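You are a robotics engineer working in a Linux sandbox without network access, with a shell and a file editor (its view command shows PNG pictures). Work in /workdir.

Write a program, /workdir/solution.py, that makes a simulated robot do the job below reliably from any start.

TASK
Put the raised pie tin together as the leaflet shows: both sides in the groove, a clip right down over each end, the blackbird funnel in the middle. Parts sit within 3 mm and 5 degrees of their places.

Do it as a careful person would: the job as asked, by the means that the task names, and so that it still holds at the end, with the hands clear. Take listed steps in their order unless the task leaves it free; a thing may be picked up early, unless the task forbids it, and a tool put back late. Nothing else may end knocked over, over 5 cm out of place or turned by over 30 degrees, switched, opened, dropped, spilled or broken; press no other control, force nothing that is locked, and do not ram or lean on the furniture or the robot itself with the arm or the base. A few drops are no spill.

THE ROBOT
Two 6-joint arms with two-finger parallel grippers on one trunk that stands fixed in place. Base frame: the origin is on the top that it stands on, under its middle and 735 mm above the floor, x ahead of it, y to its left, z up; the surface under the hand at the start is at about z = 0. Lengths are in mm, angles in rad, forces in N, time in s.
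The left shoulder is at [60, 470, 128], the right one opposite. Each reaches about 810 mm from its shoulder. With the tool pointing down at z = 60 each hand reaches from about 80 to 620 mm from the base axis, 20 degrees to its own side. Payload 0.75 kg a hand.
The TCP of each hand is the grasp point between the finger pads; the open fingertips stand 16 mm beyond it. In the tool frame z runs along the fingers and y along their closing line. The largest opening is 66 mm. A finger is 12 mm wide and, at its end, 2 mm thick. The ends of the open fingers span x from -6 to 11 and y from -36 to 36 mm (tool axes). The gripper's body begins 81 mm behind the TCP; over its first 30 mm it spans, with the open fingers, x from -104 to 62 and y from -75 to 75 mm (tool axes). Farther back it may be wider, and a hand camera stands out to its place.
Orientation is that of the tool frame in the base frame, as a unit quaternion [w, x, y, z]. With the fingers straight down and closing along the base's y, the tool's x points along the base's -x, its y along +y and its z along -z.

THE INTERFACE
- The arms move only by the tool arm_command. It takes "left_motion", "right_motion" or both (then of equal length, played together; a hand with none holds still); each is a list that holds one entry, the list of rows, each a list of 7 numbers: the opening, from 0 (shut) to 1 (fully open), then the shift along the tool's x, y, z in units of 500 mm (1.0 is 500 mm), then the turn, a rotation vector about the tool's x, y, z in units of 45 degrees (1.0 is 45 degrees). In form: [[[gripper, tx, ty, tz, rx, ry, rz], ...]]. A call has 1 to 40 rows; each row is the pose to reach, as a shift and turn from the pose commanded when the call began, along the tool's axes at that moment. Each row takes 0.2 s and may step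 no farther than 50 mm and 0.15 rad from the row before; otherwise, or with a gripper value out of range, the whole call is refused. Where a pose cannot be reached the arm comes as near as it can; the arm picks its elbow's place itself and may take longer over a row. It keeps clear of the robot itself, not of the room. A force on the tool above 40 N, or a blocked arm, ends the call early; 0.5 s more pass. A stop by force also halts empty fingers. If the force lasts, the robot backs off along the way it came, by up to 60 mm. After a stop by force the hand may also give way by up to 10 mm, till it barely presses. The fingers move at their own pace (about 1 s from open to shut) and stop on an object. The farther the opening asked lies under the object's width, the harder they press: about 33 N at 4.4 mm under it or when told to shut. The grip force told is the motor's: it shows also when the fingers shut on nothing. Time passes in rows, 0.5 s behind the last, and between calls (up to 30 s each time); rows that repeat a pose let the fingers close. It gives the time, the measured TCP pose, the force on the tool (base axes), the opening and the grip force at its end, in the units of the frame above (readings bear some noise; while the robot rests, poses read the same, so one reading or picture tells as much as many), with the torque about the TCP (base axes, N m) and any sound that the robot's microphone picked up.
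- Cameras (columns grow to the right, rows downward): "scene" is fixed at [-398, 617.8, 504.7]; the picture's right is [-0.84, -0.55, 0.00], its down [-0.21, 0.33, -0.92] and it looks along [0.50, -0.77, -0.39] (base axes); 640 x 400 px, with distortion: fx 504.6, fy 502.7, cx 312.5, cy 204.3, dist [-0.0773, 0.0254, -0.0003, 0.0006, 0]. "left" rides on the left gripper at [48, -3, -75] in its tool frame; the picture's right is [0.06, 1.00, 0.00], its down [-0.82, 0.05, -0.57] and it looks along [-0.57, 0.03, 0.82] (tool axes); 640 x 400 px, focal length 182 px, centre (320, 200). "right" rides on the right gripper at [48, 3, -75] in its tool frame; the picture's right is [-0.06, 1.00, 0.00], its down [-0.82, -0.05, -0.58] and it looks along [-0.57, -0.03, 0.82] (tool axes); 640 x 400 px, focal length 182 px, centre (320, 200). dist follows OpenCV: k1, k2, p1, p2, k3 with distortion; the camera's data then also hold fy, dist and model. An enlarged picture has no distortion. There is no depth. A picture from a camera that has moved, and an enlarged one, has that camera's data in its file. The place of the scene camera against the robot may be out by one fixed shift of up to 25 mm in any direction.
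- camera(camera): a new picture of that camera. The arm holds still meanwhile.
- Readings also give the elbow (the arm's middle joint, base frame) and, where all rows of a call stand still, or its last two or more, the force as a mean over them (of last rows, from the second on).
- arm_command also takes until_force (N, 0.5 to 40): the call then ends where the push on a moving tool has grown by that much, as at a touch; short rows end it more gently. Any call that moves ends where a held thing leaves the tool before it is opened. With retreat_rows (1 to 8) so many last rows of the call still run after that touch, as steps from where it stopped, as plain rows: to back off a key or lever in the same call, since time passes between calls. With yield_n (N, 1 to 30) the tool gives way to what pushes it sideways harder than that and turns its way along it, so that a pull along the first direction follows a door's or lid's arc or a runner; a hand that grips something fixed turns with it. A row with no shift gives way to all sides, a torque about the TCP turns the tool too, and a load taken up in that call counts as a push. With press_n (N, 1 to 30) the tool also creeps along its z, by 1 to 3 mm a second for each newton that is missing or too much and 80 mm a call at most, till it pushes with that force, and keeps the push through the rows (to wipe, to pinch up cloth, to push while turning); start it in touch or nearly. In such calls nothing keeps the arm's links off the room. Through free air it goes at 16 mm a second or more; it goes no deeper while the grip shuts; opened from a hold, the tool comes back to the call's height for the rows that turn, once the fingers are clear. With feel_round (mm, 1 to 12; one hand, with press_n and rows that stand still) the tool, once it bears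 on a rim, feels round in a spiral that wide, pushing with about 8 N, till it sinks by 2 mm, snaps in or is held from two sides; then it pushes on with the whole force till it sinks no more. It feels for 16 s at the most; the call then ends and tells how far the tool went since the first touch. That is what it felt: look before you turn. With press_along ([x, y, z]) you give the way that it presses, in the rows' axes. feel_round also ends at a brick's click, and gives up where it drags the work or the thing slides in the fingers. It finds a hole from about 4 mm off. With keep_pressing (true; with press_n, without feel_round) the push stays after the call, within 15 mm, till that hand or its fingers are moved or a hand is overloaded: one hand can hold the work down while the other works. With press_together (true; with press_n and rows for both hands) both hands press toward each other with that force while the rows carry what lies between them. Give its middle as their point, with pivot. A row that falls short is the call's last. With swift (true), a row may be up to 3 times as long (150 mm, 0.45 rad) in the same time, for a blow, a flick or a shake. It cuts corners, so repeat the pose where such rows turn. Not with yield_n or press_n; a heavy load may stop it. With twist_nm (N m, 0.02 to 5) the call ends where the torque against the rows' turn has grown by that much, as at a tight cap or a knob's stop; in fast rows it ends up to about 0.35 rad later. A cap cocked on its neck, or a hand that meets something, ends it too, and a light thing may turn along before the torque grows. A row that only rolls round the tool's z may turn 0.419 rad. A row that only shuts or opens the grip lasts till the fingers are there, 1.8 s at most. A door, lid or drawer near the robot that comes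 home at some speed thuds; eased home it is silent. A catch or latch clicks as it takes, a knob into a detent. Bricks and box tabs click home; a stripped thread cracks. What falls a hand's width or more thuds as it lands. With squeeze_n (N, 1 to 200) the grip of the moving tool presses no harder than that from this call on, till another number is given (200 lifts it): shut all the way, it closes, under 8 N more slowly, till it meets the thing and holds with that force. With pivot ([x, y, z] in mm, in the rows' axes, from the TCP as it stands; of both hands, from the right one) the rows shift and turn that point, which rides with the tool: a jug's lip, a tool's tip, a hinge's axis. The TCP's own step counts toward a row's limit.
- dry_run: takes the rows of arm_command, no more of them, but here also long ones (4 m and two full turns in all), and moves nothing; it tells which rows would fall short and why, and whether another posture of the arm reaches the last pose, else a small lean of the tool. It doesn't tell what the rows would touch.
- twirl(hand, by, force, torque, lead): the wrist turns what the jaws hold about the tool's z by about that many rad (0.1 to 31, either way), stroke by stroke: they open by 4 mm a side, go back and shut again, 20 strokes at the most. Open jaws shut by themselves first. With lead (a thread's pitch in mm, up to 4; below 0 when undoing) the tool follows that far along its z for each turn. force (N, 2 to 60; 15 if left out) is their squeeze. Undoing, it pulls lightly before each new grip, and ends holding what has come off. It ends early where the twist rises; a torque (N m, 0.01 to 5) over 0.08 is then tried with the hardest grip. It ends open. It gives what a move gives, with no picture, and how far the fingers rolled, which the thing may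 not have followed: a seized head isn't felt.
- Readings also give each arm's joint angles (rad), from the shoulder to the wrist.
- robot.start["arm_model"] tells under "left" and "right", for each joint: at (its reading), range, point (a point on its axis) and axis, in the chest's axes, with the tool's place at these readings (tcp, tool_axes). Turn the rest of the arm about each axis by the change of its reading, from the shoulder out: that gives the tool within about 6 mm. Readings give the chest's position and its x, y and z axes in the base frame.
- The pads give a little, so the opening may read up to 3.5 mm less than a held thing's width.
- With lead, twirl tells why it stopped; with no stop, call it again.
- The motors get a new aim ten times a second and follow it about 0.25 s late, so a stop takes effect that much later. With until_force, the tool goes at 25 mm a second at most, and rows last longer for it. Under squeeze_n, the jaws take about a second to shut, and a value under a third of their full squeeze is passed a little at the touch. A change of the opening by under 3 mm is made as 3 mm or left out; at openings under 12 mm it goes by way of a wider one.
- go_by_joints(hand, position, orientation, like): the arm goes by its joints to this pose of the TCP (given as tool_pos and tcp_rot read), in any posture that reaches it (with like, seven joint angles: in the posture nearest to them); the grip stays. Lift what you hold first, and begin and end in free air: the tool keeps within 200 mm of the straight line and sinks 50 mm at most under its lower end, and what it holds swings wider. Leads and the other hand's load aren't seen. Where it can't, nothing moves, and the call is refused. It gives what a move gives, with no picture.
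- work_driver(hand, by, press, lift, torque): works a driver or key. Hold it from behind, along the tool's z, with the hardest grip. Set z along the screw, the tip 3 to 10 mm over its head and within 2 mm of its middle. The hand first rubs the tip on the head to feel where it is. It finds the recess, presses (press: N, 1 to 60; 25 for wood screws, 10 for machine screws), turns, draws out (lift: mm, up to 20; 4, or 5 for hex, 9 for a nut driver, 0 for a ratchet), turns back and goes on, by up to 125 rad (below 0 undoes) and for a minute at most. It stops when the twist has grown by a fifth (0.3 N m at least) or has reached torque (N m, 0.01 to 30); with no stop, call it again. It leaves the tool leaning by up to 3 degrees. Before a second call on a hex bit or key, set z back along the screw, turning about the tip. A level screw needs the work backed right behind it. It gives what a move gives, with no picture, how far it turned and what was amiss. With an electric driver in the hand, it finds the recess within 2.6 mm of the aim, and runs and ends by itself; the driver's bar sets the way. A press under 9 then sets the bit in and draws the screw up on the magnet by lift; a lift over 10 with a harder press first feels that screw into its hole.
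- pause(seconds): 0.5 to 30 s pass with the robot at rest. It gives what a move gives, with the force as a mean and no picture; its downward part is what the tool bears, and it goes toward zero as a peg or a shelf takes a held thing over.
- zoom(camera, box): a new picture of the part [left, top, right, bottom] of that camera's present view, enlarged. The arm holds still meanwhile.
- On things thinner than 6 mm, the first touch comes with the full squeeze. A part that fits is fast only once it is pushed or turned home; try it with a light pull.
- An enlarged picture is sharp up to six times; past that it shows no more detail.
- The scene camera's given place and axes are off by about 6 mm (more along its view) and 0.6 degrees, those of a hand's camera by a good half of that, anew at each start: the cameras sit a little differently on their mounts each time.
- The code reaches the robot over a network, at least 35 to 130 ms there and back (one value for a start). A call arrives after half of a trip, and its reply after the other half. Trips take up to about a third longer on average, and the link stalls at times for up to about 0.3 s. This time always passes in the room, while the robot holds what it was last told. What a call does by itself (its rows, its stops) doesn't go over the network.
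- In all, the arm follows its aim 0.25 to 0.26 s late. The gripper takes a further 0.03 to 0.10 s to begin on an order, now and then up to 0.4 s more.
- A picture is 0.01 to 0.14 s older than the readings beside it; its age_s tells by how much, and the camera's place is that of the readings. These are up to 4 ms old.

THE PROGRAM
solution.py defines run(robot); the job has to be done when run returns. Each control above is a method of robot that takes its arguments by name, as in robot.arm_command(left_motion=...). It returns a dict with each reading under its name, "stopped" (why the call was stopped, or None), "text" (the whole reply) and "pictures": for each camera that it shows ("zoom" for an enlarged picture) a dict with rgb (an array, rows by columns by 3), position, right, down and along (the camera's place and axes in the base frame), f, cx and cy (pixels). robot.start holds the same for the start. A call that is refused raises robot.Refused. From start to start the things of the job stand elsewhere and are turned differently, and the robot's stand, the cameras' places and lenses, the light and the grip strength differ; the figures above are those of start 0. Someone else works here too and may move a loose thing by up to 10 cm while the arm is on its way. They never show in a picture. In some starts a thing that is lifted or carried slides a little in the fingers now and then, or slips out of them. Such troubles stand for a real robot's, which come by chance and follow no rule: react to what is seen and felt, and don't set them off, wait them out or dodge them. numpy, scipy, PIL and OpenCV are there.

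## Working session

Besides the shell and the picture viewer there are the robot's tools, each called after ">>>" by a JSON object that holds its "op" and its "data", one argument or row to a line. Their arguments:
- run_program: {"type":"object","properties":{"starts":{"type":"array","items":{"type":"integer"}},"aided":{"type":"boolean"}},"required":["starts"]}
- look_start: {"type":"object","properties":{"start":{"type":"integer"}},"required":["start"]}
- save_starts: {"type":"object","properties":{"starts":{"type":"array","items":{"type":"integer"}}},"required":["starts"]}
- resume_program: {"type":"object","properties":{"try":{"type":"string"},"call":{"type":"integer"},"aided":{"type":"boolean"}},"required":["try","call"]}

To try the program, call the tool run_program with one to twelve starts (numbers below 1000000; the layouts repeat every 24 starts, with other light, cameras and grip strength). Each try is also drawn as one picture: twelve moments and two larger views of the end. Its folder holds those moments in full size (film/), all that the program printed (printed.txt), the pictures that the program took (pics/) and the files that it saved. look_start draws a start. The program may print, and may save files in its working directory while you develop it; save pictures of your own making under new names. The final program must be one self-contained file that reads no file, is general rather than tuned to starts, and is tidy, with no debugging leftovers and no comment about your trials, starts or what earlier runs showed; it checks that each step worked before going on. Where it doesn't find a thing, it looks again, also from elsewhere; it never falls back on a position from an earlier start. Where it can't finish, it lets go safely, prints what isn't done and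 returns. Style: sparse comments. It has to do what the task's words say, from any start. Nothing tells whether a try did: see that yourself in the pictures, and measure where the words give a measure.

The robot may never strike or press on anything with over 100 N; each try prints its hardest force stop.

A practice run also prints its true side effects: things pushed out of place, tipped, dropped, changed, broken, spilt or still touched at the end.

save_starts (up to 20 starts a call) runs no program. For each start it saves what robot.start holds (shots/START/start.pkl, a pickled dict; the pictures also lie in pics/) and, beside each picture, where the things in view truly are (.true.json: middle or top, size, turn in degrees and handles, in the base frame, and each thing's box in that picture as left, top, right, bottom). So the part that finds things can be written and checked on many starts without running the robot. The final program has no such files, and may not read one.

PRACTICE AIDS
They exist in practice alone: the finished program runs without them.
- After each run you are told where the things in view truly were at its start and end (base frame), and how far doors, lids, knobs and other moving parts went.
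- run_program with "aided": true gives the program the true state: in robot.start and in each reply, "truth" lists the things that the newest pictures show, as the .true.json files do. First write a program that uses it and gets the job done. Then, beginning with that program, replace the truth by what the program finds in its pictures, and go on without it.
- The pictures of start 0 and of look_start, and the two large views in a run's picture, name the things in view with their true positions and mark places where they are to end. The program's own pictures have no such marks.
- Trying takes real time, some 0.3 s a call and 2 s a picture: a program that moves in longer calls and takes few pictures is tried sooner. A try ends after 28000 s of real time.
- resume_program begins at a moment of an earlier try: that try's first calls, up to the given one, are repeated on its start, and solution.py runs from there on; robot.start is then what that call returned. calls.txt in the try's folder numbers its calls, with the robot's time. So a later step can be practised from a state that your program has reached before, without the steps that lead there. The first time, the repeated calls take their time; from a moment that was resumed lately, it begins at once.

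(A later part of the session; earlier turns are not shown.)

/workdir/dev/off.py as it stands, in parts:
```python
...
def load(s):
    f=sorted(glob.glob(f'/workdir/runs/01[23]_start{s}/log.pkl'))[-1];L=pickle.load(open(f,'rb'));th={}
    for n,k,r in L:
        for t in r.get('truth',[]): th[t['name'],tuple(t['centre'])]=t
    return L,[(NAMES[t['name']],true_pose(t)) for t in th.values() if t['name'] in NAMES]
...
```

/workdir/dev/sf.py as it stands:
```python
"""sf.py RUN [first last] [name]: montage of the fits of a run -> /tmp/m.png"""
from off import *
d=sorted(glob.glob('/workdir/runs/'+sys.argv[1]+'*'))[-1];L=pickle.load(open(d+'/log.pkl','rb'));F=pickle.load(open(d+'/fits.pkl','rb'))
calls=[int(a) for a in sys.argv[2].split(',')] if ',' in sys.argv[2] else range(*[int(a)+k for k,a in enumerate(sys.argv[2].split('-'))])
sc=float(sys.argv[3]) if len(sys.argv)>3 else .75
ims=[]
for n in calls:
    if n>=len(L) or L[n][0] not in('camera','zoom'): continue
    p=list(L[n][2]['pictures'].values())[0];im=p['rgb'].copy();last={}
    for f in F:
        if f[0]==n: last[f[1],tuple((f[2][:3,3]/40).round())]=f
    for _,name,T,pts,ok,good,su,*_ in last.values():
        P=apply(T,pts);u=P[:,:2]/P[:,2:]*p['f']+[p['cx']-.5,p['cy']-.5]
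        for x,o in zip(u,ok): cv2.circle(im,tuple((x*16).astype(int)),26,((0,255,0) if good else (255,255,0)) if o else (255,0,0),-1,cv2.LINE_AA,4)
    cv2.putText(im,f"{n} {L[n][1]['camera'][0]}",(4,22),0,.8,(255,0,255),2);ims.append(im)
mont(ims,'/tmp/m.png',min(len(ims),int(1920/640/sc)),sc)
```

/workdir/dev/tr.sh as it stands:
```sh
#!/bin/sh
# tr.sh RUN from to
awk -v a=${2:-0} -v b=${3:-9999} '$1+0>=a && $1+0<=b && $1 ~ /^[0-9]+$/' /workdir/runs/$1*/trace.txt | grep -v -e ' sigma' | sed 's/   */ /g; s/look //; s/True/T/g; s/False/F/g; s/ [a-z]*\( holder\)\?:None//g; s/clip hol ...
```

>>> {"op": "run_program", "data": {
  "starts": [14,15,12,18,5,23,49,52,58,50,57,69],
  "aided": true
}}

```text
start 14: the program ran to its end; ended at 508 s after 273 calls; force stops 0; side effects: none; picture: runs/021_start14/film.png
truly, at the start (base frame, mm): pie tin base middle [229.0, -86.0, 9.0], turned -100.0 degrees; fluted tin side middle [238.0, 274.0, 38.0], turned -12.0 degrees; fluted tin side middle [401.0, -360.0, 38.0], turned -18.0 degrees; copper clip middle [14.0, -243.0, 50.0], turned -116.0 degrees; leaflet middle [457.0, -48.0, 133.0], turned -97.0 degrees; clip holder middle [27.0, -216.0, 33.0], turned -116.0 degrees
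truly, at the end (base frame, mm): pie tin base middle [229.0, -87.0, 9.0], turned -100.0 degrees; fluted tin side middle [205.0, -82.0, 42.0], turned 80.0 degrees; fluted tin side middle [254.0, -91.0, 42.0], turned -100.0 degrees; copper clip middle [213.0, -176.0, 63.0], turned -104.0 degrees; copper clip middle [246.0, 2.0, 63.0], turned -102.0 degrees; blackbird pie funnel middle [230.0, -87.0, 57.0], turned 80.0 degrees; clip holder middle [27.0, -217.0, 33.0], turned -116.0 degrees

start 15: the program ran to its end; ended at 667 s after 348 calls; force stops 0; side effects: none; picture: runs/021_start15/film.png
truly, at the start (base frame, mm): pie tin base middle [179.0, 4.0, 9.0], turned 85.0 degrees; fluted tin side middle [338.0, 322.0, 38.0], turned -14.0 degrees; fluted tin side middle [258.0, -249.0, 38.0], turned -97.0 degrees; copper clip middle [95.0, -202.0, 50.0], turned -114.0 degrees; copper clip middle [71.0, -257.0, 50.0], turned -114.0 degrees; blackbird pie funnel middle [173.0, 187.0, 46.0], turned 103.0 degrees; leaflet middle [483.0, -93.0, 133.0], turned -76.0 degrees; clip holder middle [83.0, -229.0, 33.0], turned -114.0 degrees
truly, at the end (base frame, mm): pie tin base middle [179.0, 6.0, 9.0], turned 85.0 degrees; fluted tin side middle [204.0, 4.0, 42.0], turned -95.0 degrees; fluted tin side middle [155.0, 9.0, 42.0], turned 85.0 degrees; copper clip middle [171.0, -84.0, 63.0], turned -95.0 degrees; copper clip middle [188.0, 94.0, 63.0], turned 86.0 degrees; blackbird pie funnel middle [179.0, 6.0, 57.0], turned -96.0 degrees; clip holder middle [83.0, -229.0, 33.0], turned -114.0 degrees; leaflet middle [483.0, -93.0, 133.0], turned -76.0 degrees

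start 12: the program ran to its end; ended at 542 s after 285 calls; force stops 0; side effects: none; picture: runs/021_start12/film.png
truly, at the start (base frame, mm): pie tin base middle [181.0, 20.0, 9.0], turned -81.0 degrees; fluted tin side middle [143.0, 311.0, 38.0], turned 64.0 degrees; fluted tin side middle [270.0, -203.0, 38.0], turned -175.0 degrees; copper clip middle [31.0, -119.0, 50.0], turned -90.0 degrees; copper clip middle [31.0, -179.0, 50.0], turned -90.0 degrees; blackbird pie funnel middle [13.0, 228.0, 46.0], turned 2.0 degrees; leaflet middle [439.0, 144.0, 133.0], turned -96.0 degrees
truly, at the end (base frame, mm): pie tin base middle [181.0, 20.0, 9.0], turned -81.0 degrees; fluted tin side middle [206.0, 24.0, 42.0], turned -80.0 degrees; fluted tin side middle [157.0, 16.0, 42.0], turned 100.0 degrees; copper clip middle [167.0, 107.0, 63.0], turned -78.0 degrees; copper clip middle [197.0, -68.0, 63.0], turned -80.0 degrees; blackbird pie funnel middle [181.0, 20.0, 57.0], turned 99.0 degrees; leaflet middle [439.0, 144.0, 133.0], turned -96.0 degrees; clip holder middle [31.0, -149.0, 33.0], turned -89.0 degrees

start 18: the program ran to its end; ended at 571 s after 286 calls; force stops 0; side effects: none; picture: runs/021_start18/film.png
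truly, at the start (base frame, mm): pie tin base middle [189.0, -15.0, 9.0], turned -102.0 degrees; fluted tin side middle [275.0, 274.0, 38.0], turned -106.0 degrees; fluted tin side middle [260.0, -335.0, 38.0], turned 110.0 degrees; copper clip middle [43.0, -165.0, 50.0], turned -77.0 degrees; copper clip middle [57.0, -224.0, 50.0], turned -77.0 degrees; blackbird pie funnel middle [96.0, 243.0, 46.0], turned -141.0 degrees; clip holder middle [50.0, -194.0, 33.0], turned -77.0 degrees; leaflet middle [500.0, 66.0, 133.0], turned -102.0 degrees
truly, at the end (base frame, mm): pie tin base middle [189.0, -14.0, 9.0], turned -102.0 degrees; fluted tin side middle [164.0, -9.0, 42.0], turned 78.0 degrees; fluted tin side middle [213.0, -19.0, 42.0], turned -102.0 degrees; copper clip middle [170.0, -102.0, 63.0], turned -102.0 degrees; copper clip middle [208.0, 73.0, 63.0], turned -100.0 degrees; blackbird pie funnel middle [190.0, -14.0, 57.0], turned 77.0 degrees; clip holder middle [50.0, -194.0, 33.0], turned -77.0 degrees

start 5: the program ran to its end; ended at 731 s after 370 calls; force stops 0; side effects: none; picture: runs/021_start5/film.png
truly, at the start (base frame, mm): pie tin base middle [192.0, 84.0, 9.0], turned -30.0 degrees; fluted tin side middle [199.0, 319.0, 38.0], turned 51.0 degrees; fluted tin side middle [195.0, -313.0, 38.0], turned -74.0 degrees; blackbird pie funnel middle [13.0, 192.0, 46.0], turned 51.0 degrees; leaflet middle [506.0, 55.0, 133.0], turned -93.0 degrees
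truly, at the end (base frame, mm): pie tin base middle [192.0, 85.0, 9.0], turned -29.0 degrees; fluted tin side middle [204.0, 106.0, 42.0], turned -29.0 degrees; fluted tin side middle [180.0, 63.0, 42.0], turned 151.0 degrees; copper clip middle [115.0, 127.0, 63.0], turned -28.0 degrees; copper clip middle [271.0, 41.0, 63.0], turned 150.0 degrees; blackbird pie funnel middle [192.0, 85.0, 57.0], turned 147.0 degrees; clip holder middle [68.0, -238.0, 33.0], turned -106.0 degrees

start 23: the program ran to its end; ended at 567 s after 296 calls; force stops 0; side effects: none; picture: runs/021_start23/film.png
truly, at the start (base frame, mm): pie tin base middle [203.0, 114.0, 9.0], turned 69.0 degrees; fluted tin side middle [300.0, 364.0, 38.0], turned -155.0 degrees; fluted tin side middle [260.0, -233.0, 38.0], turned 56.0 degrees; copper clip middle [69.0, -156.0, 50.0], turned -110.0 degrees; copper clip middle [49.0, -212.0, 50.0], turned -110.0 degrees; blackbird pie funnel middle [34.0, 315.0, 46.0], turned 6.0 degrees; leaflet middle [501.0, -12.0, 133.0], turned -80.0 degrees; clip holder middle [59.0, -184.0, 33.0], turned -110.0 degrees
truly, at the end (base frame, mm): pie tin base middle [203.0, 114.0, 9.0], turned 69.0 degrees; fluted tin side middle [180.0, 122.0, 42.0], turned 70.0 degrees; fluted tin side middle [226.0, 106.0, 42.0], turned -110.0 degrees; copper clip middle [234.0, 199.0, 63.0], turned 67.0 degrees; copper clip middle [172.0, 29.0, 63.0], turned -109.0 degrees; blackbird pie funnel middle [204.0, 114.0, 57.0], turned 70.0 degrees; clip holder middle [60.0, -184.0, 33.0], turned -110.0 degrees

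start 49: the program ran to its end; ended at 439 s after 193 calls; force stops 0; side effects: none; picture: runs/021_start49/film.png
truly, at the start (base frame, mm): pie tin base middle [192.0, -72.0, 9.0], turned -31.0 degrees; fluted tin side middle [122.0, 303.0, 38.0], turned 51.0 degrees; fluted tin side middle [244.0, -338.0, 38.0], turned -55.0 degrees; copper clip middle [92.0, -271.0, 50.0], turned -77.0 degrees; copper clip middle [106.0, -329.0, 50.0], turned -77.0 degrees; blackbird pie funnel middle [22.0, 123.0, 46.0], turned 103.0 degrees; clip holder middle [99.0, -300.0, 33.0], turned -77.0 degrees
truly, at the end (base frame, mm): pie tin base middle [282.0, 80.0, 9.0], turned -1.0 degrees; fluted tin side middle [122.0, 303.0, 38.0], turned 51.0 degrees; fluted tin side middle [244.0, -338.0, 38.0], turned -55.0 degrees; copper clip middle [92.0, -271.0, 50.0], turned -77.0 degrees; copper clip middle [106.0, -329.0, 50.0], turned -77.0 degrees; blackbird pie funnel middle [294.0, 125.0, 27.0], turned 156.0 degrees; clip holder middle [99.0, -300.0, 33.0], turned -77.0 degrees
the funnel: the funnel isn't where it was
the funnel: the funnel isn't where it was
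the funnel: the funnel isn't where it was
the funnel: the funnel slipped out
the funnel: can't find the funnel
the funnel: can't find the funnel
the funnel: can't find the funnel
Not done: the funnel, the first side, the second side, the first clip, the second clip

start 52: the program ran to its end; ended at 778 s after 379 calls; force stops 0; side effects: none; picture: runs/021_start52/film.png
truly, at the start (base frame, mm): pie tin base middle [201.0, 31.0, 9.0], turned -145.0 degrees; fluted tin side middle [85.0, 340.0, 38.0], turned 7.0 degrees; fluted tin side middle [310.0, -195.0, 38.0], turned 32.0 degrees; copper clip middle [88.0, -177.0, 50.0], turned -94.0 degrees; copper clip middle [83.0, -237.0, 50.0], turned -94.0 degrees; blackbird pie funnel middle [95.0, 200.0, 46.0], turned -108.0 degrees; leaflet middle [499.0, 123.0, 133.0], turned -82.0 degrees; clip holder middle [86.0, -207.0, 33.0], turned -94.0 degrees
truly, at the end (base frame, mm): pie tin base middle [202.0, 31.0, 9.0], turned -144.0 degrees; fluted tin side middle [188.0, 51.0, 42.0], turned 35.0 degrees; fluted tin side middle [216.0, 11.0, 42.0], turned -145.0 degrees; copper clip middle [129.0, -21.0, 63.0], turned -145.0 degrees; copper clip middle [276.0, 83.0, 63.0], turned 36.0 degrees; blackbird pie funnel middle [203.0, 31.0, 57.0], turned -143.0 degrees; clip holder middle [85.0, -207.0, 33.0], turned -94.0 degrees; leaflet middle [499.0, 123.0, 133.0], turned -82.0 degrees

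start 58: the program ran to its end; ended at 609 s after 313 calls; force stops 0; side effects: none; picture: runs/021_start58/film.png
truly, at the start (base frame, mm): pie tin base middle [219.0, 49.0, 9.0], turned 73.0 degrees; fluted tin side middle [354.0, 311.0, 38.0], turned -13.0 degrees; fluted tin side middle [288.0, -299.0, 38.0], turned 74.0 degrees; copper clip middle [154.0, -188.0, 50.0], turned -83.0 degrees; copper clip middle [161.0, -247.0, 50.0], turned -83.0 degrees; blackbird pie funnel middle [205.0, 233.0, 46.0], turned 141.0 degrees; leaflet middle [477.0, -13.0, 133.0], turned -93.0 degrees; clip holder middle [157.0, -217.0, 33.0], turned -83.0 degrees
truly, at the end (base frame, mm): pie tin base middle [219.0, 50.0, 9.0], turned 73.0 degrees; fluted tin side middle [243.0, 42.0, 42.0], turned -107.0 degrees; fluted tin side middle [196.0, 58.0, 42.0], turned 73.0 degrees; copper clip middle [193.0, -35.0, 63.0], turned -108.0 degrees; copper clip middle [247.0, 136.0, 63.0], turned 73.0 degrees; blackbird pie funnel middle [220.0, 50.0, 57.0], turned 73.0 degrees; clip holder middle [157.0, -220.0, 33.0], turned -81.0 degrees
the second side: the side isn't where it was

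start 50: the program ran to its end; ended at 798 s after 410 calls; force stops 0; side effects: none; picture: runs/021_start50/film.png
truly, at the start (base frame, mm): pie tin base middle [252.0, -57.0, 9.0], turned -27.0 degrees; fluted tin side middle [182.0, 149.0, 38.0], turned -6.0 degrees; fluted tin side middle [255.0, -292.0, 38.0], turned 35.0 degrees; copper clip middle [46.0, -173.0, 50.0], turned -119.0 degrees; blackbird pie funnel middle [47.0, 225.0, 46.0], turned 107.0 degrees
truly, at the end (base frame, mm): pie tin base middle [253.0, -55.0, 9.0], turned -28.0 degrees; fluted tin side middle [265.0, -34.0, 42.0], turned -28.0 degrees; fluted tin side middle [242.0, -78.0, 42.0], turned 152.0 degrees; copper clip middle [173.0, -14.0, 63.0], turned 153.0 degrees; copper clip middle [333.0, -97.0, 63.0], turned 153.0 degrees; blackbird pie funnel middle [253.0, -56.0, 57.0], turned -28.0 degrees; clip holder middle [61.0, -147.0, 33.0], turned -121.0 degrees
the whole tin: the side doesn't sit in its place
the whole tin: the side doesn't sit in its place
the whole tin: the side doesn't sit in its place

start 57: the program ran to its end; ended at 489 s after 262 calls; force stops 0; side effects: none; picture: runs/021_start57/film.png
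truly, at the start (base frame, mm): pie tin base middle [228.0, -79.0, 9.0], turned 162.0 degrees; fluted tin side middle [138.0, 211.0, 38.0], turned -93.0 degrees; fluted tin side middle [316.0, -317.0, 38.0], turned 113.0 degrees; copper clip middle [66.0, -236.0, 50.0], turned -124.0 degrees; copper clip middle [32.0, -286.0, 50.0], turned -124.0 degrees; blackbird pie funnel middle [90.0, 73.0, 46.0], turned 0.0 degrees; leaflet middle [484.0, 36.0, 133.0], turned -93.0 degrees; clip holder middle [49.0, -261.0, 33.0], turned -124.0 degrees
truly, at the end (base frame, mm): pie tin base middle [228.0, -79.0, 9.0], turned 162.0 degrees; fluted tin side middle [236.0, -55.0, 42.0], turned -18.0 degrees; fluted tin side middle [221.0, -102.0, 42.0], turned 162.0 degrees; copper clip middle [142.0, -51.0, 63.0], turned 162.0 degrees; copper clip middle [313.0, -106.0, 63.0], turned 163.0 degrees; blackbird pie funnel middle [228.0, -78.0, 57.0], turned -21.0 degrees; clip holder middle [50.0, -262.0, 33.0], turned -125.0 degrees

start 69: the program ran to its end; ended at 708 s after 346 calls; force stops 0; side effects: none; picture: runs/021_start69/film.png
truly, at the start (base frame, mm): pie tin base middle [183.0, -56.0, 9.0], turned -84.0 degrees; fluted tin side middle [196.0, 315.0, 38.0], turned 30.0 degrees; fluted tin side middle [272.0, -340.0, 38.0], turned 92.0 degrees; copper clip middle [9.0, -188.0, 50.0], turned -85.0 degrees; copper clip middle [14.0, -248.0, 50.0], turned -85.0 degrees; blackbird pie funnel middle [120.0, 96.0, 46.0], turned 93.0 degrees; leaflet middle [486.0, 48.0, 133.0], turned -96.0 degrees; clip holder middle [11.0, -218.0, 33.0], turned -85.0 degrees
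truly, at the end (base frame, mm): pie tin base middle [183.0, -55.0, 9.0], turned -84.0 degrees; fluted tin side middle [159.0, -58.0, 42.0], turned 96.0 degrees; fluted tin side middle [208.0, -53.0, 42.0], turned -84.0 degrees; copper clip middle [192.0, -144.0, 63.0], turned -84.0 degrees; copper clip middle [175.0, 34.0, 63.0], turned -83.0 degrees; blackbird pie funnel middle [183.0, -56.0, 57.0], turned 96.0 degrees; clip holder middle [12.0, -218.0, 33.0], turned -85.0 degrees
```

```bash
cd /workdir; python dev/ev.py 021; sh dev/tr.sh 021_start49 16 150 | head -90; cat dev/mv.py
```

```text
 12 C+(-0.6,2.0,0|1,0) C-(1.9,-0.2,0|3,0) F(0.0,0.0,0|0,0) S+(-0.0,0.8,0|1,0) S-(0.2,0.2,0|1,0)
 14 C+(0.4,-0.3,0|-4,0) C-(-0.6,1.3,0|-2,0) F(-0.2,1.0,0|0,0) S+(-0.4,0.8,0|0,0) S-(-0.8,-0.0,0|0,0)
 15 C+(-1.6,-1.3,0|1,0) C-(-0.4,0.1,0|0,0) F(0.0,0.0,0|-1,0) S+(0.9,-0.3,0|0,0) S-(0.2,-0.6,0|0,0)
 18 C+(0.0,-0.3,0|0,0) C-(1.0,0.5,0|2,0) F(-0.2,1.0,0|-1,0) S+(-0.1,0.0,0|0,0) S-(0.3,-1.0,0|0,0)
 23 C+(0.5,1.5,0|-2,0) C-(-0.5,-1.5,0|2,0) F(0.4,-0.9,0|1,0) S+(-0.8,-0.2,0|1,0) S-(0.8,0.2,0|1,0)
 49 F(-1.3,9.0,2|4,11)
  5 C+(0.4,-0.2,0|-1,0) C-(2.3,-0.6,0|1,0) F(0.0,0.0,0|-4,0) S+(0.3,-0.3,0|0,0) S-(0.2,-0.6,0|0,0)
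 50 C+(0.4,0.5,0|1,0) C-(0.1,-1.4,0|1,0) F(0.5,-0.9,0|0,0) S+(0.7,-0.3,0|0,0) S-(1.1,-1.0,0|0,0)
 52 C+(-0.4,-0.8,0|-1,0) C-(-0.4,1.4,0|0,0) F(-0.8,0.6,0|1,0) S+(0.4,-0.1,0|-1,0) S-(-0.4,0.1,0|-1,0)
 57 C+(0.4,-0.1,0|0,0) C-(0.8,-0.6,0|1,0) F(0.3,-1.0,0|-3,0) S+(-0.4,-0.5,0|0,0) S-(-0.2,-0.8,0|0,0)
 58 C+(0.4,-1.6,0|0,0) C-(1.1,0.0,0|-1,0) F(0.3,-1.0,0|0,0) S+(0.9,-0.2,0|0,0) S-(-0.6,-0.8,0|0,0)
 69 C+(-0.5,-0.4,0|0,0) C-(0.7,1.3,0|1,0) F(1.0,-0.1,0|0,0) S+(0.6,0.6,0|0,0) S-(0.5,0.3,0|0,0)
 16 searched [-700. 608.] 8 [('base', T), ('holder', T), ('side', T), ('side', T), ('leaflet', T), ('funnel', T), ('clip', T), ('clip', T)]
 16 funnel left [ 0. 0. 38.] -10 base
 19 reviewed si83/87s1
 20 funnel left [ 0. 0. 38.] 10 base fu114/157s1 fu114/157s1
 22 reviewed si83/98s1 fu56/86s1 fu58/86s0
 23 left 864 funnel:T fu75/86s1
 27 left 282 funnel:T fu93/144s2 fu95/145s1
28 settle 1
 29 gripped 31.5 [-0.2 -0.6 -0. 0. -0. -0. ]
 31 left 236 funnel:T fu88/130s1 fu90/133s1
 31 lifted 31.5 [ 0.4 0.8 -0.7 -0.1 -1. -0.5]
 31 deliver base [ 0. 0. 11.]
 33 left 182 base:T funnel:F ba35/83s5 fu17/123s3 fu37/130s3 fu21/72s2
 35 right 335 base:T funnel:F fu24/82s2 fu30/82s1 fu58/112s2
 37 right 542 base:T funnel:F fu17/69s2 fu38/65s3 fu10/120s2
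 37 TROUBLE the funnel isn't where it was
 37 deliver base [ 0. 0. 11.]
 40 left 182 base:T funnel:F fu13/123s2 fu36/132s2 fu32/93s2
 42 right 567 base:T funnel:F fu24/69s3 fu37/87s3 fu50/99s2
 44 right 567 base:T funnel:F fu19/79s3 fu26/81s2 fu36/91s1
 44 TROUBLE the funnel isn't where it was
 45 deliver None [281. 98. 0.]
 48 left 234 funnel:F fu21/133s3 fu40/130s2 fu25/86s3
 50 right 952 funnel:F fu21/76s3 fu22/70s1 fu21/72s1
 52 right 908 funnel:F fu13/83s2 fu20/84s1 fu29/67s1
 52 TROUBLE the funnel isn't where it was
 52 deliver None [320. 290. 0.]
 56 TROUBLE the funnel slipped out
 75 searched [-700. 608.] 8 [('funnel', F)]
 89 searched [-700. 608.] 7 [('funnel', F)]
 99 searched [-700. 608.] 5 [('funnel', F)]
 99 TROUBLE can't find the funnel
115 searched [-700. 608.] 8 [('funnel', F)]
131 searched [-700. 608.] 8 [('funnel', F)]
147 searched [-700. 608.] 8 [('funnel', F)]
147 TROUBLE can't find the funnel
"""mv.py RUN [mm]: true changes of things between pictures"""
import sys,glob,pickle
import numpy as np
for d in sorted(glob.glob('/workdir/runs/'+sys.argv[1]+'*')):
    L=pickle.load(open(d+'/log.pkl','rb'));last={};out=[]
    for n,(f,k,r) in enumerate(L):
        for t in r.get('truth') or []:
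            if t['name'] in('pie tin base','clip holder','leaflet'):
                v=np.r_[t['centre'][:2],t['yaw']];o=last.get(t['name'])
                if o is not None and np.abs(v-o[1]).max()>float(sys.argv[2] if len(sys.argv)>2 else 2.5): out.append(f"{t['name'][-6:]} {o[0]}-{n} {v-o[1]}")
                last[t['name']]=(n,v)
    if out: print(d[-11:],*out)
```

View /workdir/runs/021_start49/film.png

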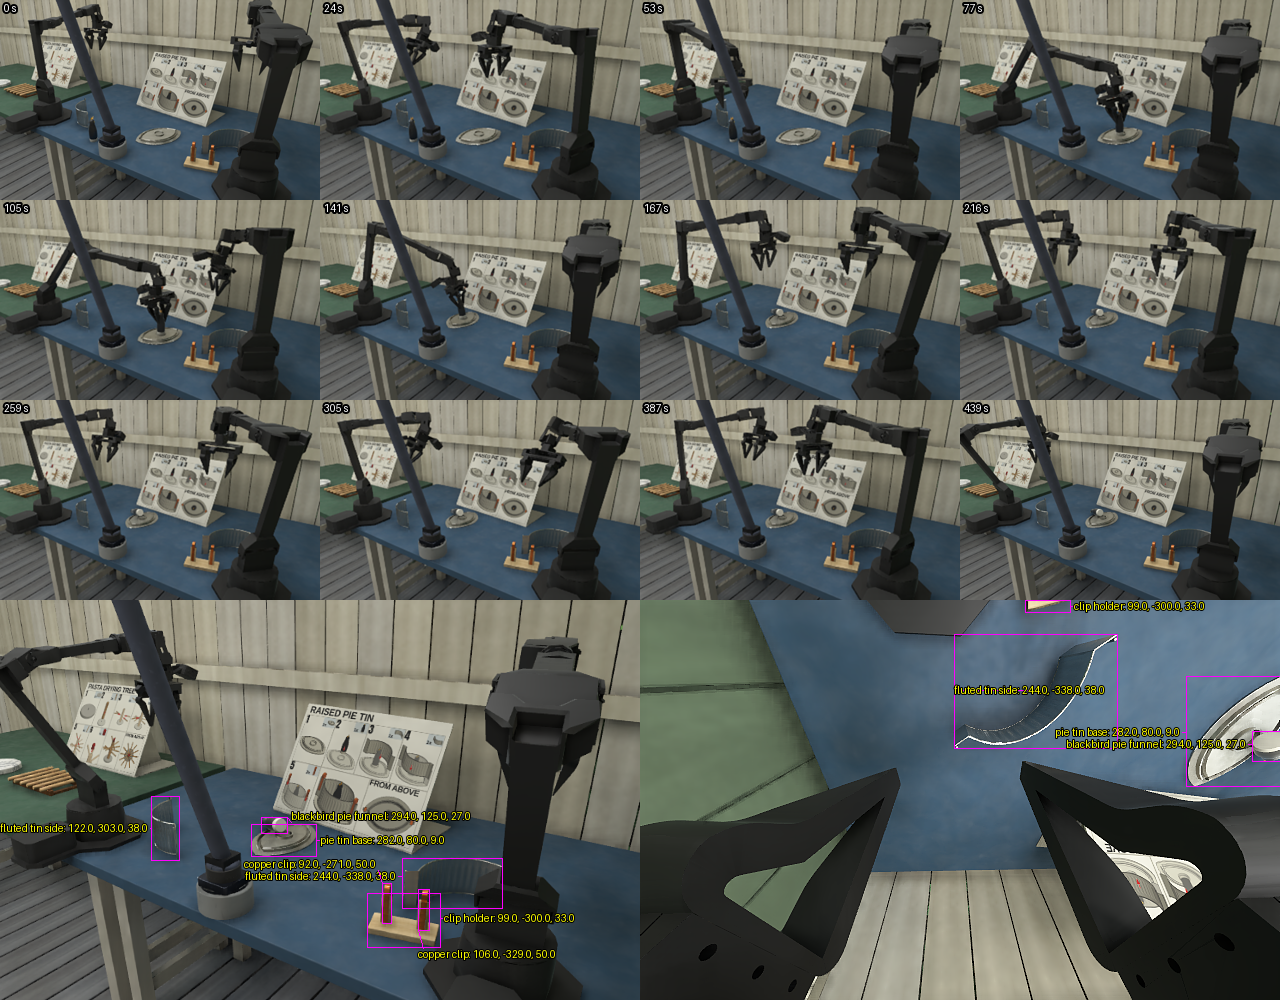

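```bash
cd /workdir/dev; python sf.py 021_start49 31,33,35,37,42,50 1 && echo ok; python - <<'E'
import pickle
L=pickle.load(open('/workdir/runs/021_start49/log.pkl','rb'))
for n in range(29,57):
    f,k,r=L[n]
    t=[(e['name'][-6:],e['centre'],e['yaw'],e['tilt']) for e in r.get('truth') or [] if 'funnel' in e['name'] or 'base' in e['name']]
    print(n,f,r.get('left_tool_pos'),r.get('left_grip_width'),r.get('left_contact_force'),t)
E
```

```text
ok
29 arm_command [14.7, 117.7, 37.2] 31.5 [1.2, -2.1, 7.4] [('n base', [192.0, -72.0, 9.0], -31.0, 0), ('funnel', [21.0, 124.0, 46.0], 103.0, 0)]
30 arm_command [14.9, 119.8, 61.7] 31.5 [0.0, 0.9, -4.9] [('n base', [192.0, -72.0, 9.0], -31.0, 0), ('funnel', [22.0, 126.0, 70.0], 103.0, 0)]
31 zoom None None None [('n base', [192.0, -72.0, 9.0], -31.0, 0), ('funnel', [22.0, 126.0, 70.0], 103.0, 0)]
32 arm_command [182.5, -80.1, 80.7] 29.4 [1.4, -9.1, 4.1] [('n base', [198.0, -76.0, 9.0], -31.0, 0), ('funnel', [187.0, -78.0, 63.0], 147.0, 2)]
33 camera None None None [('n base', [198.0, -76.0, 9.0], -31.0, 0), ('funnel', [188.0, -78.0, 63.0], 147.0, 2)]
34 arm_command [183.9, -79.2, 80.8] 29.4 [0.7, -7.2, 2.4] [('n base', [198.0, -76.0, 9.0], -31.0, 0), ('funnel', [189.0, -77.0, 63.0], 147.0, 2)]
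35 zoom None None None [('n base', [198.0, -76.0, 9.0], -31.0, 0), ('funnel', [189.0, -77.0, 63.0], 147.0, 2)]
36 arm_command [184.4, -78.7, 80.8] 29.4 [1.2, -5.4, 2.2] [('n base', [198.0, -76.0, 9.0], -31.0, 0), ('funnel', [189.0, -76.0, 63.0], 148.0, 2)]
37 zoom None None None [('n base', [198.0, -76.0, 9.0], -31.0, 0), ('funnel', [189.0, -76.0, 63.0], 148.0, 2)]
38 arm_command [184.8, -78.4, 80.5] 29.4 [0.9, -4.4, 0.5] [('n base', [198.0, -76.0, 9.0], -31.0, 0), ('funnel', [190.0, -76.0, 63.0], 148.0, 2)]
39 arm_command [196.5, -77.9, 75.1] 29.4 [-3.9, 10.0, 0.9] [('n base', [199.0, -76.0, 9.0], -31.0, 0), ('funnel', [201.0, -75.0, 58.0], 148.0, 3)]
40 camera None None None [('n base', [199.0, -76.0, 9.0], -31.0, 0), ('funnel', [201.0, -75.0, 58.0], 148.0, 3)]
41 arm_command [196.5, -78.2, 75.0] 29.4 [-2.9, 7.5, 2.5] [('n base', [199.0, -76.0, 9.0], -31.0, 0), ('funnel', [201.0, -75.0, 58.0], 148.0, 2)]
42 zoom None None None [('n base', [199.0, -76.0, 9.0], -31.0, 0), ('funnel', [201.0, -75.0, 58.0], 148.0, 2)]
43 arm_command [196.5, -78.6, 75.1] 29.4 [-2.1, 6.1, 2.0] [('n base', [199.0, -76.0, 9.0], -31.0, 0), ('funnel', [201.0, -76.0, 58.0], 148.0, 2)]
44 zoom None None None [('n base', [199.0, -76.0, 9.0], -31.0, 0), ('funnel', [201.0, -76.0, 58.0], 148.0, 2)]
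45 arm_command [196.6, -78.4, 75.4] 29.4 [-0.7, -3.7, -2.7] [('n base', [199.0, -76.0, 9.0], -31.0, 0), ('funnel', [201.0, -76.0, 58.0], 148.0, 2)]
46 arm_command [196.6, -78.5, 77.0] 29.2 [-0.8, -2.3, -1.6] [('n base', [199.0, -76.0, 9.0], -31.0, 0), ('funnel', [202.0, -76.0, 59.0], 148.0, 2)]
47 arm_command [277.6, 82.9, 77.2] 29.2 [-1.5, -5.8, 9.6] [('n base', [283.0, 76.0, 9.0], -2.0, 0), ('funnel', [283.0, 84.0, 59.0], -178.0, 10)]
48 zoom None None None [('n base', [283.0, 76.0, 9.0], -2.0, 0), ('funnel', [283.0, 84.0, 59.0], -178.0, 10)]
49 arm_command [277.8, 83.3, 77.3] 29.2 [-2.0, -5.3, 9.1] [('n base', [284.0, 76.0, 9.0], -2.0, 0), ('funnel', [283.0, 85.0, 59.0], -178.0, 11)]
50 zoom None None None [('n base', [284.0, 76.0, 9.0], -2.0, 0), ('funnel', [283.0, 85.0, 59.0], -178.0, 11)]
51 arm_command [278.1, 83.5, 77.5] 29.2 [-2.0, -5.6, 8.9] [('n base', [284.0, 76.0, 9.0], -2.0, 0), ('funnel', [283.0, 85.0, 59.0], -178.0, 11)]
52 zoom None None None [('n base', [284.0, 76.0, 9.0], -2.0, 0), ('funnel', [283.0, 85.0, 59.0], -178.0, 11)]
53 arm_command [278.2, 83.9, 77.5] 29.2 [-1.7, -5.3, 10.0] [('n base', [284.0, 76.0, 9.0], -2.0, 0), ('funnel', [283.0, 85.0, 59.0], -178.0, 11)]
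54 arm_command [289.2, 122.3, 65.8] 0.0 [-0.1, 0.1, 0.3] [('n base', [282.0, 80.0, 9.0], -1.0, 0), ('funnel', [294.0, 125.0, 27.0], 156.0, 105)]
55 pause [289.2, 122.3, 65.8] 0.0 [0.2, -0.1, 0.6] [('n base', [282.0, 80.0, 9.0], -1.0, 0), ('funnel', [294.0, 125.0, 27.0], 156.0, 105)]
56 go_by_joints [293.7, 126.9, 61.4] 0.0 [0.6, -0.6, 2.1] [('n base', [282.0, 80.0, 9.0], -1.0, 0), ('funnel', [294.0, 125.0, 27.0], 156.0, 105)]
```

View /tmp/m.png

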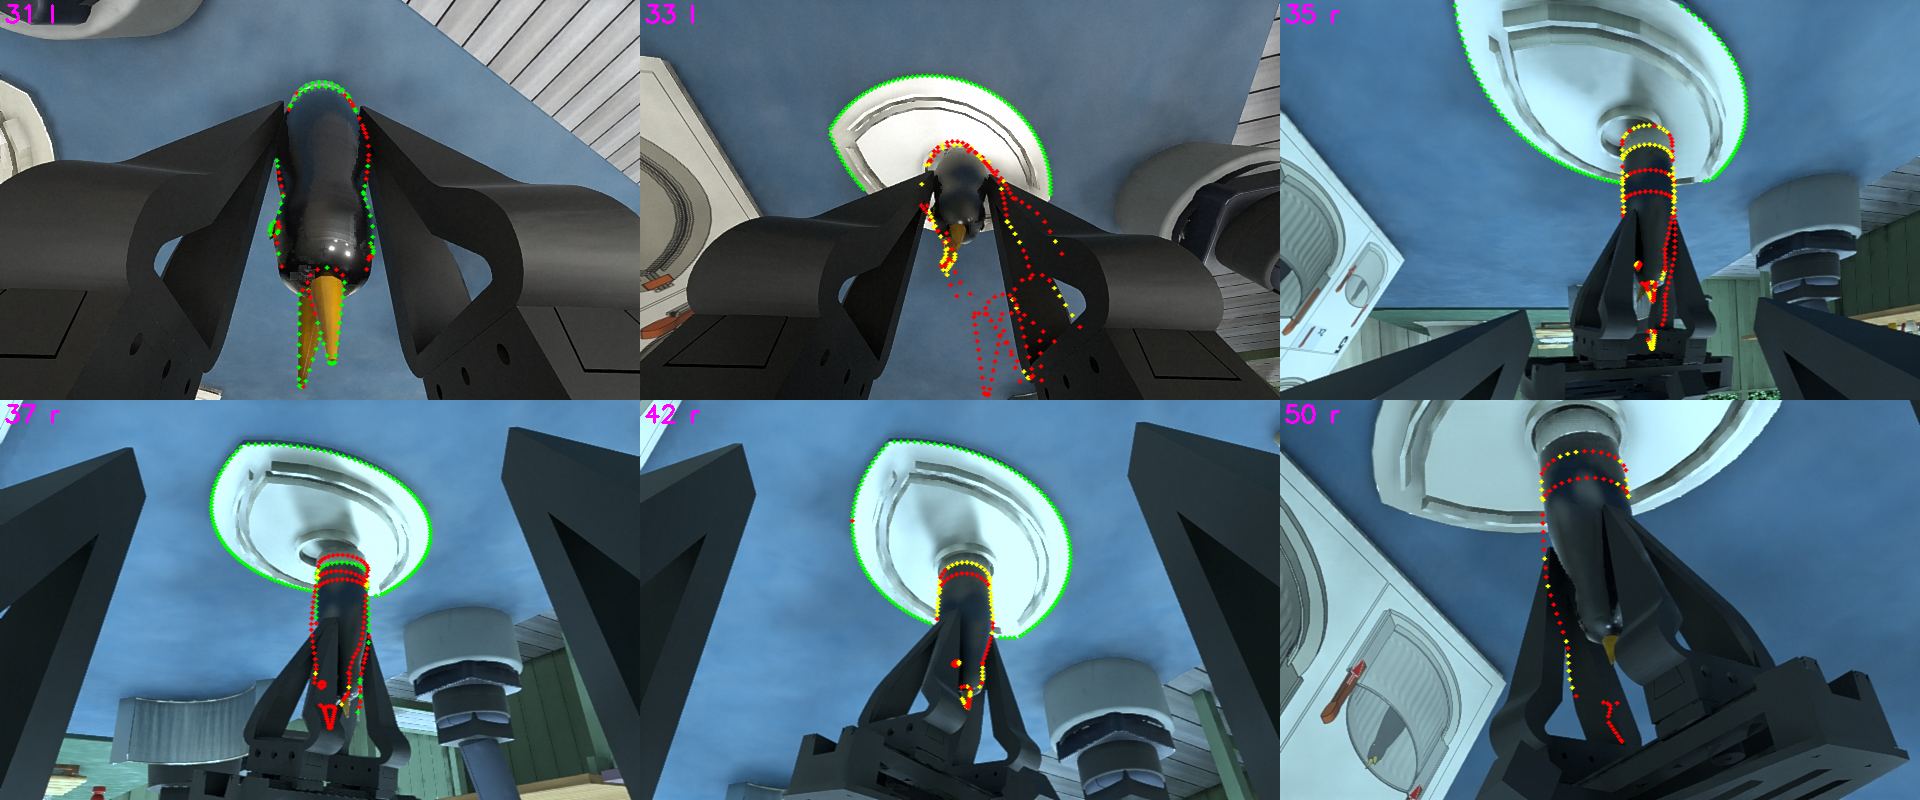

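```bash
cd /workdir; grep -n -e result -e TROUBLE -e midway -e pressed -e raised runs/021_start50/trace.txt | cut -d: -f2- | sed 's/   */ /g'; sh dev/tr.sh 021_start50 335 410 | grep -v down | head -50
```

```text
 55 pressed 0.9 [-0.4 1.4 0.7 -0.4 -0.3 -0.1]
 61 result funnel [ 0.2 0.1 0.1 0.2 -0. -0.3]
101 pressed -0.5 [ 0.2 -0.3 -0.3 0.1 0.3 0.2]
106 result side [ 0.3 0.4 0. 0. 0. -0.2]
141 pressed -0.1 [ 0.1 -1. -0. -0.2 -0.1 -0.1]
150 result side [ 0.3 -4.4 1.7 0.2 0. -0. ]
157 result side [ 0. -0.3 -0.6 0.3 0. -0.4]
202 midway [ 0.3 0.5 23.1]
217 pressed 0.1 [-0.9 -0.6 -1.2 0.6 0.6 -0.3]
224 result clip [ 0.2 -0.6 0. -0.1 0. -0. ]
269 midway [ 0.4 -0.9 24.2]
285 pressed 0.7 [ 0.3 0.5 -0. 1.5 -0.2 -0.2]
292 result clip [ 0.6 0.2 0.3 0.9 -0. 0.9]
295 result clip [ 0.4 -0.7 0. 0.6 0.9 -2. ]
296 result side [ 4.4 -0.1 -1.5 0.7 0.4 -3.8]
299 result side [ 4.4 -0. -1.4 0.7 0.4 -3.8]
299 TROUBLE the side doesn't sit in its place
302 result clip [ 0.6 -0.9 0.1 0.4 1. -1.8]
307 result side [ 3.5 -0.3 -1.3 0.1 -0.4 -0.8]
310 result side [ 3.6 -0.5 -1.5 0.2 -0.3 -0.8]
310 TROUBLE the side doesn't sit in its place
313 result clip [ 2.3 -1.9 -2.1 0.3 1.1 0.8]
316 result clip [ 1.9 -2. -2.2 0.2 0.2 0.7]
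334 raised [ 1.7 7.3 -0.6]
339 midway [-0.1 -1. 5.6 0.1 0.5 -0.4] [ 3.5 -0.5 -1.6 0.1 -0.3 -1.7] [-2.1 -0.5 -1.5 0. 0.3 1.6]
349 pressed 1.3 [ 0.6 0.4 0.5 1.4 0.8 -0.9]
356 result clip [ 0.6 -1. -0.2 0.6 0.2 -0.5]
357 result side [ 4. -0.3 -1.6 0.2 -0.3 -2.3]
360 result side [ 4. -0.2 -1.6 0.2 -0.3 -2.3]
360 TROUBLE the side doesn't sit in its place
363 result clip [ 0.2 -1.6 -2.1 1.3 -0.2 -0.2]
366 result clip [ 0.1 -1.8 -2.2 1.3 -0.2 -0.3]
383 raised [-1.4 -7.3 -0.5]
388 midway [ 1. -1.3 5.3 -0.1 -0.1 1. ] [ 1.9 0.2 -1.2 0.1 -0.3 -0.3] [-0.6 0.6 -1.2 -0.1 0.1 0.3]
400 pressed -0.3 [ 0.4 0.2 -1.1 1.6 0.5 0.9]
408 result clip [-0.7 -0.9 -0.1 1.4 0.9 0.7]
335 right 605 base:T side:T si16/26s2 si11/23s1
337 left 931 base:T side:T side:T clip:T si14/15s2 si47/50s1 cl26/30s1
339 left 830 base:T side:T side:T clip:T si39/51s3 si42/51s0 si42/49s2 cl37/38s2
339 midway [-0.1 -1. 5.6 0.1 0.5 -0.4] [ 3.5 -0.5 -1.6 0.1 -0.3 -1.7] [-2.1 -0.5 -1.5 0. 0.3 1.6]
349 pressed 1.3 [ 0.6 0.4 0.5 1.4 0.8 -0.9]
354 right 930 base:T clip:T si9/23s1 si10/18s2 cl38/38s2
356 left 836 base:T side:T side:T clip:T si35/38s1 si45/55s1 cl45/54s1
356 result clip [ 0.6 -1. -0.2 0.6 0.2 -0.5]
357 right 381 base:T side:T side:T si59/75s2 si60/84s0 si58/69s1
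357 result side [ 4. -0.3 -1.6 0.2 -0.3 -2.3]
358 right 382 base:T side:T side:T si58/82s1 si62/88s0 si50/70s1 si62/83s2
360 left 672 base:T side:T side:T si56/73s3 si73/86s0 si45/88s2 si58/80s1 si52/76s1
360 result side [ 4. -0.2 -1.6 0.2 -0.3 -2.3]
360 TROUBLE the side doesn't sit in its place
361 right 943 base:T clip:T si7/21s0 si1/19s1 si2/16s2 si1/18s1 cl45/49s5 cl42/46s1
363 left 801 base:T side:T side:T clip:T si16/20s1 si25/56s1 si26/48s1 si23/41s1 cl39/44s2
363 result clip [ 0.2 -1.6 -2.1 1.3 -0.2 -0.2]
364 right 864 clip:T si7/25s1 si1/19s1 si0/23s1 si5/22s1 si4/25s3 cl43/47s2
366 left 790 base:T side:T side:T clip:T si16/22s1 si16/22s1 si30/56s1 si29/56s1 si26/50s0 cl35/41s2
366 result clip [ 0.1 -1.8 -2.2 1.3 -0.2 -0.3]
366 clip right [ 0. 0. 61.] 0 base
370 reviewed si22/27s1 si26/43s3 si25/32s1 fu18/29s1 fu28/45s1 cl47/58s4
371 right 995 clip:T si9/23s2 si18/22s1 cl47/58s2
375 right 704 clip:T cl44/59s3 cl43/57s0
376 settle 1
377 gripped 12.5 [-0.1 -0.1 0.3 0. 0. -0. ]
378 right 499 side:T si13/17s1 si16/27s3 si24/31s1 cl11/21s2 cl8/38s1 cl7/80s2
380 left 764 base:T side:T side:T clip:T si55/59s1 si62/69s2 cl21/27s1
382 left 726 base:T side:T side:T clip:T si31/38s0 si46/54s1 cl23/24s2
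383 raised [-1.4 -7.3 -0.5]
384 right 497 side:T side:T clip:T si14/17s2 si23/29s2 si24/30s1 cl14/14s2
386 left 1086 base:T side:T side:T clip:T si15/16s1 si47/56s1 cl35/35s2
388 left 943 base:T side:T side:T clip:T si15/21s1 si12/30s1 si50/57s1 cl35/35s2
388 midway [ 1. -1.3 5.3 -0.1 -0.1 1. ] [ 1.9 0.2 -1.2 0.1 -0.3 -0.3] [-0.6 0.6 -1.2 -0.1 0.1 0.3]
400 pressed -0.3 [ 0.4 0.2 -1.1 1.6 0.5 0.9]
406 right 625 side:T clip:T si10/19s1 si12/19s1 si9/18s1 si27/31s1 cl48/48s1
408 left 1086 base:T side:T side:T clip:T si28/33s1 si44/53s1 cl38/52s2 cl45/46s1
408 result clip [-0.7 -0.9 -0.1 1.4 0.9 0.7]
410 real 1471 cpu 125 {'arm_command': (272, 1144), 'camera': (26, 28), 'zoom': (90, 97), 'pause': (11, 35), 'go_by_joints': (11, 28)}
```

```bash
cd /workdir; sh dev/tr.sh 021_start50 141 158 | grep -v down; sh dev/tr.sh 021_start50 285 300 | grep -v down; cd dev; python sf.py 021_start50 146,148,150,292,295,296,297,299,357 1 && echo ok
```

```text
141 pressed -0.1 [ 0.1 -1. -0. -0.2 -0.1 -0.1]
146 right 263 base:T side:T side:T si53/79s1 si62/83s0 si47/52s1
148 left 615 base:T side:T side:T si52/69s1 si78/117s1 si38/81s4 si78/83s2
150 left 576 base:T side:T side:T si69/101s3 si57/76s0 si55/80s1 si55/82s0
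150 result side [ 0.3 -4.4 1.7 0.2 0. -0. ]
151 right 262 base:T side:T side:T si33/83s4 si62/79s1 si48/53s4
153 left 575 base:T side:T side:T si55/72s3 si81/126s1 si63/79s5 si50/100s1 si46/85s1 si48/87s0
155 left 698 base:T side:T side:T si46/66s1 si80/118s1 si26/76s3 si82/119s3 si78/83s1
157 left 482 base:T side:T side:T si41/60s1 si41/86s1 si62/89s1 si49/57s4 si53/100s3 si73/100s2
157 result side [ 0. -0.3 -0.6 0.3 0. -0.4]
157 clip right [ 0. 0. 61.] 8 base
285 pressed 0.7 [ 0.3 0.5 -0. 1.5 -0.2 -0.2]
290 right 937 base:T clip:T si10/21s1 si16/17s0 si10/16s1 si9/30s2 cl44/58s2 cl41/56s1
292 left 835 base:T side:T side:T clip:T si43/49s1 si42/46s1 cl57/57s3
292 result clip [ 0.6 0.2 0.3 0.9 -0. 0.9]
293 right 790 side:T side:T clip:T si41/45s2 si35/40s1 cl39/40s1
295 left 854 base:T side:T side:T clip:T si46/50s1 si45/55s1 cl37/38s2
295 result clip [ 0.4 -0.7 0. 0.6 0.9 -2. ]
296 right 384 base:T side:T side:T ba62/73s5 si49/64s2 si49/65s0 si57/77s2 si63/97s1
296 result side [ 4.4 -0.1 -1.5 0.7 0.4 -3.8]
297 right 383 base:T side:T side:T si50/64s1 si54/75s0 si55/77s1 si65/92s1
299 left 798 base:T side:T side:T si47/57s2 si47/58s1
299 result side [ 4.4 -0. -1.4 0.7 0.4 -3.8]
299 TROUBLE the side doesn't sit in its place
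300 right 789 side:T side:T clip:T si39/44s2 si34/41s2 cl33/36s3
ok
```

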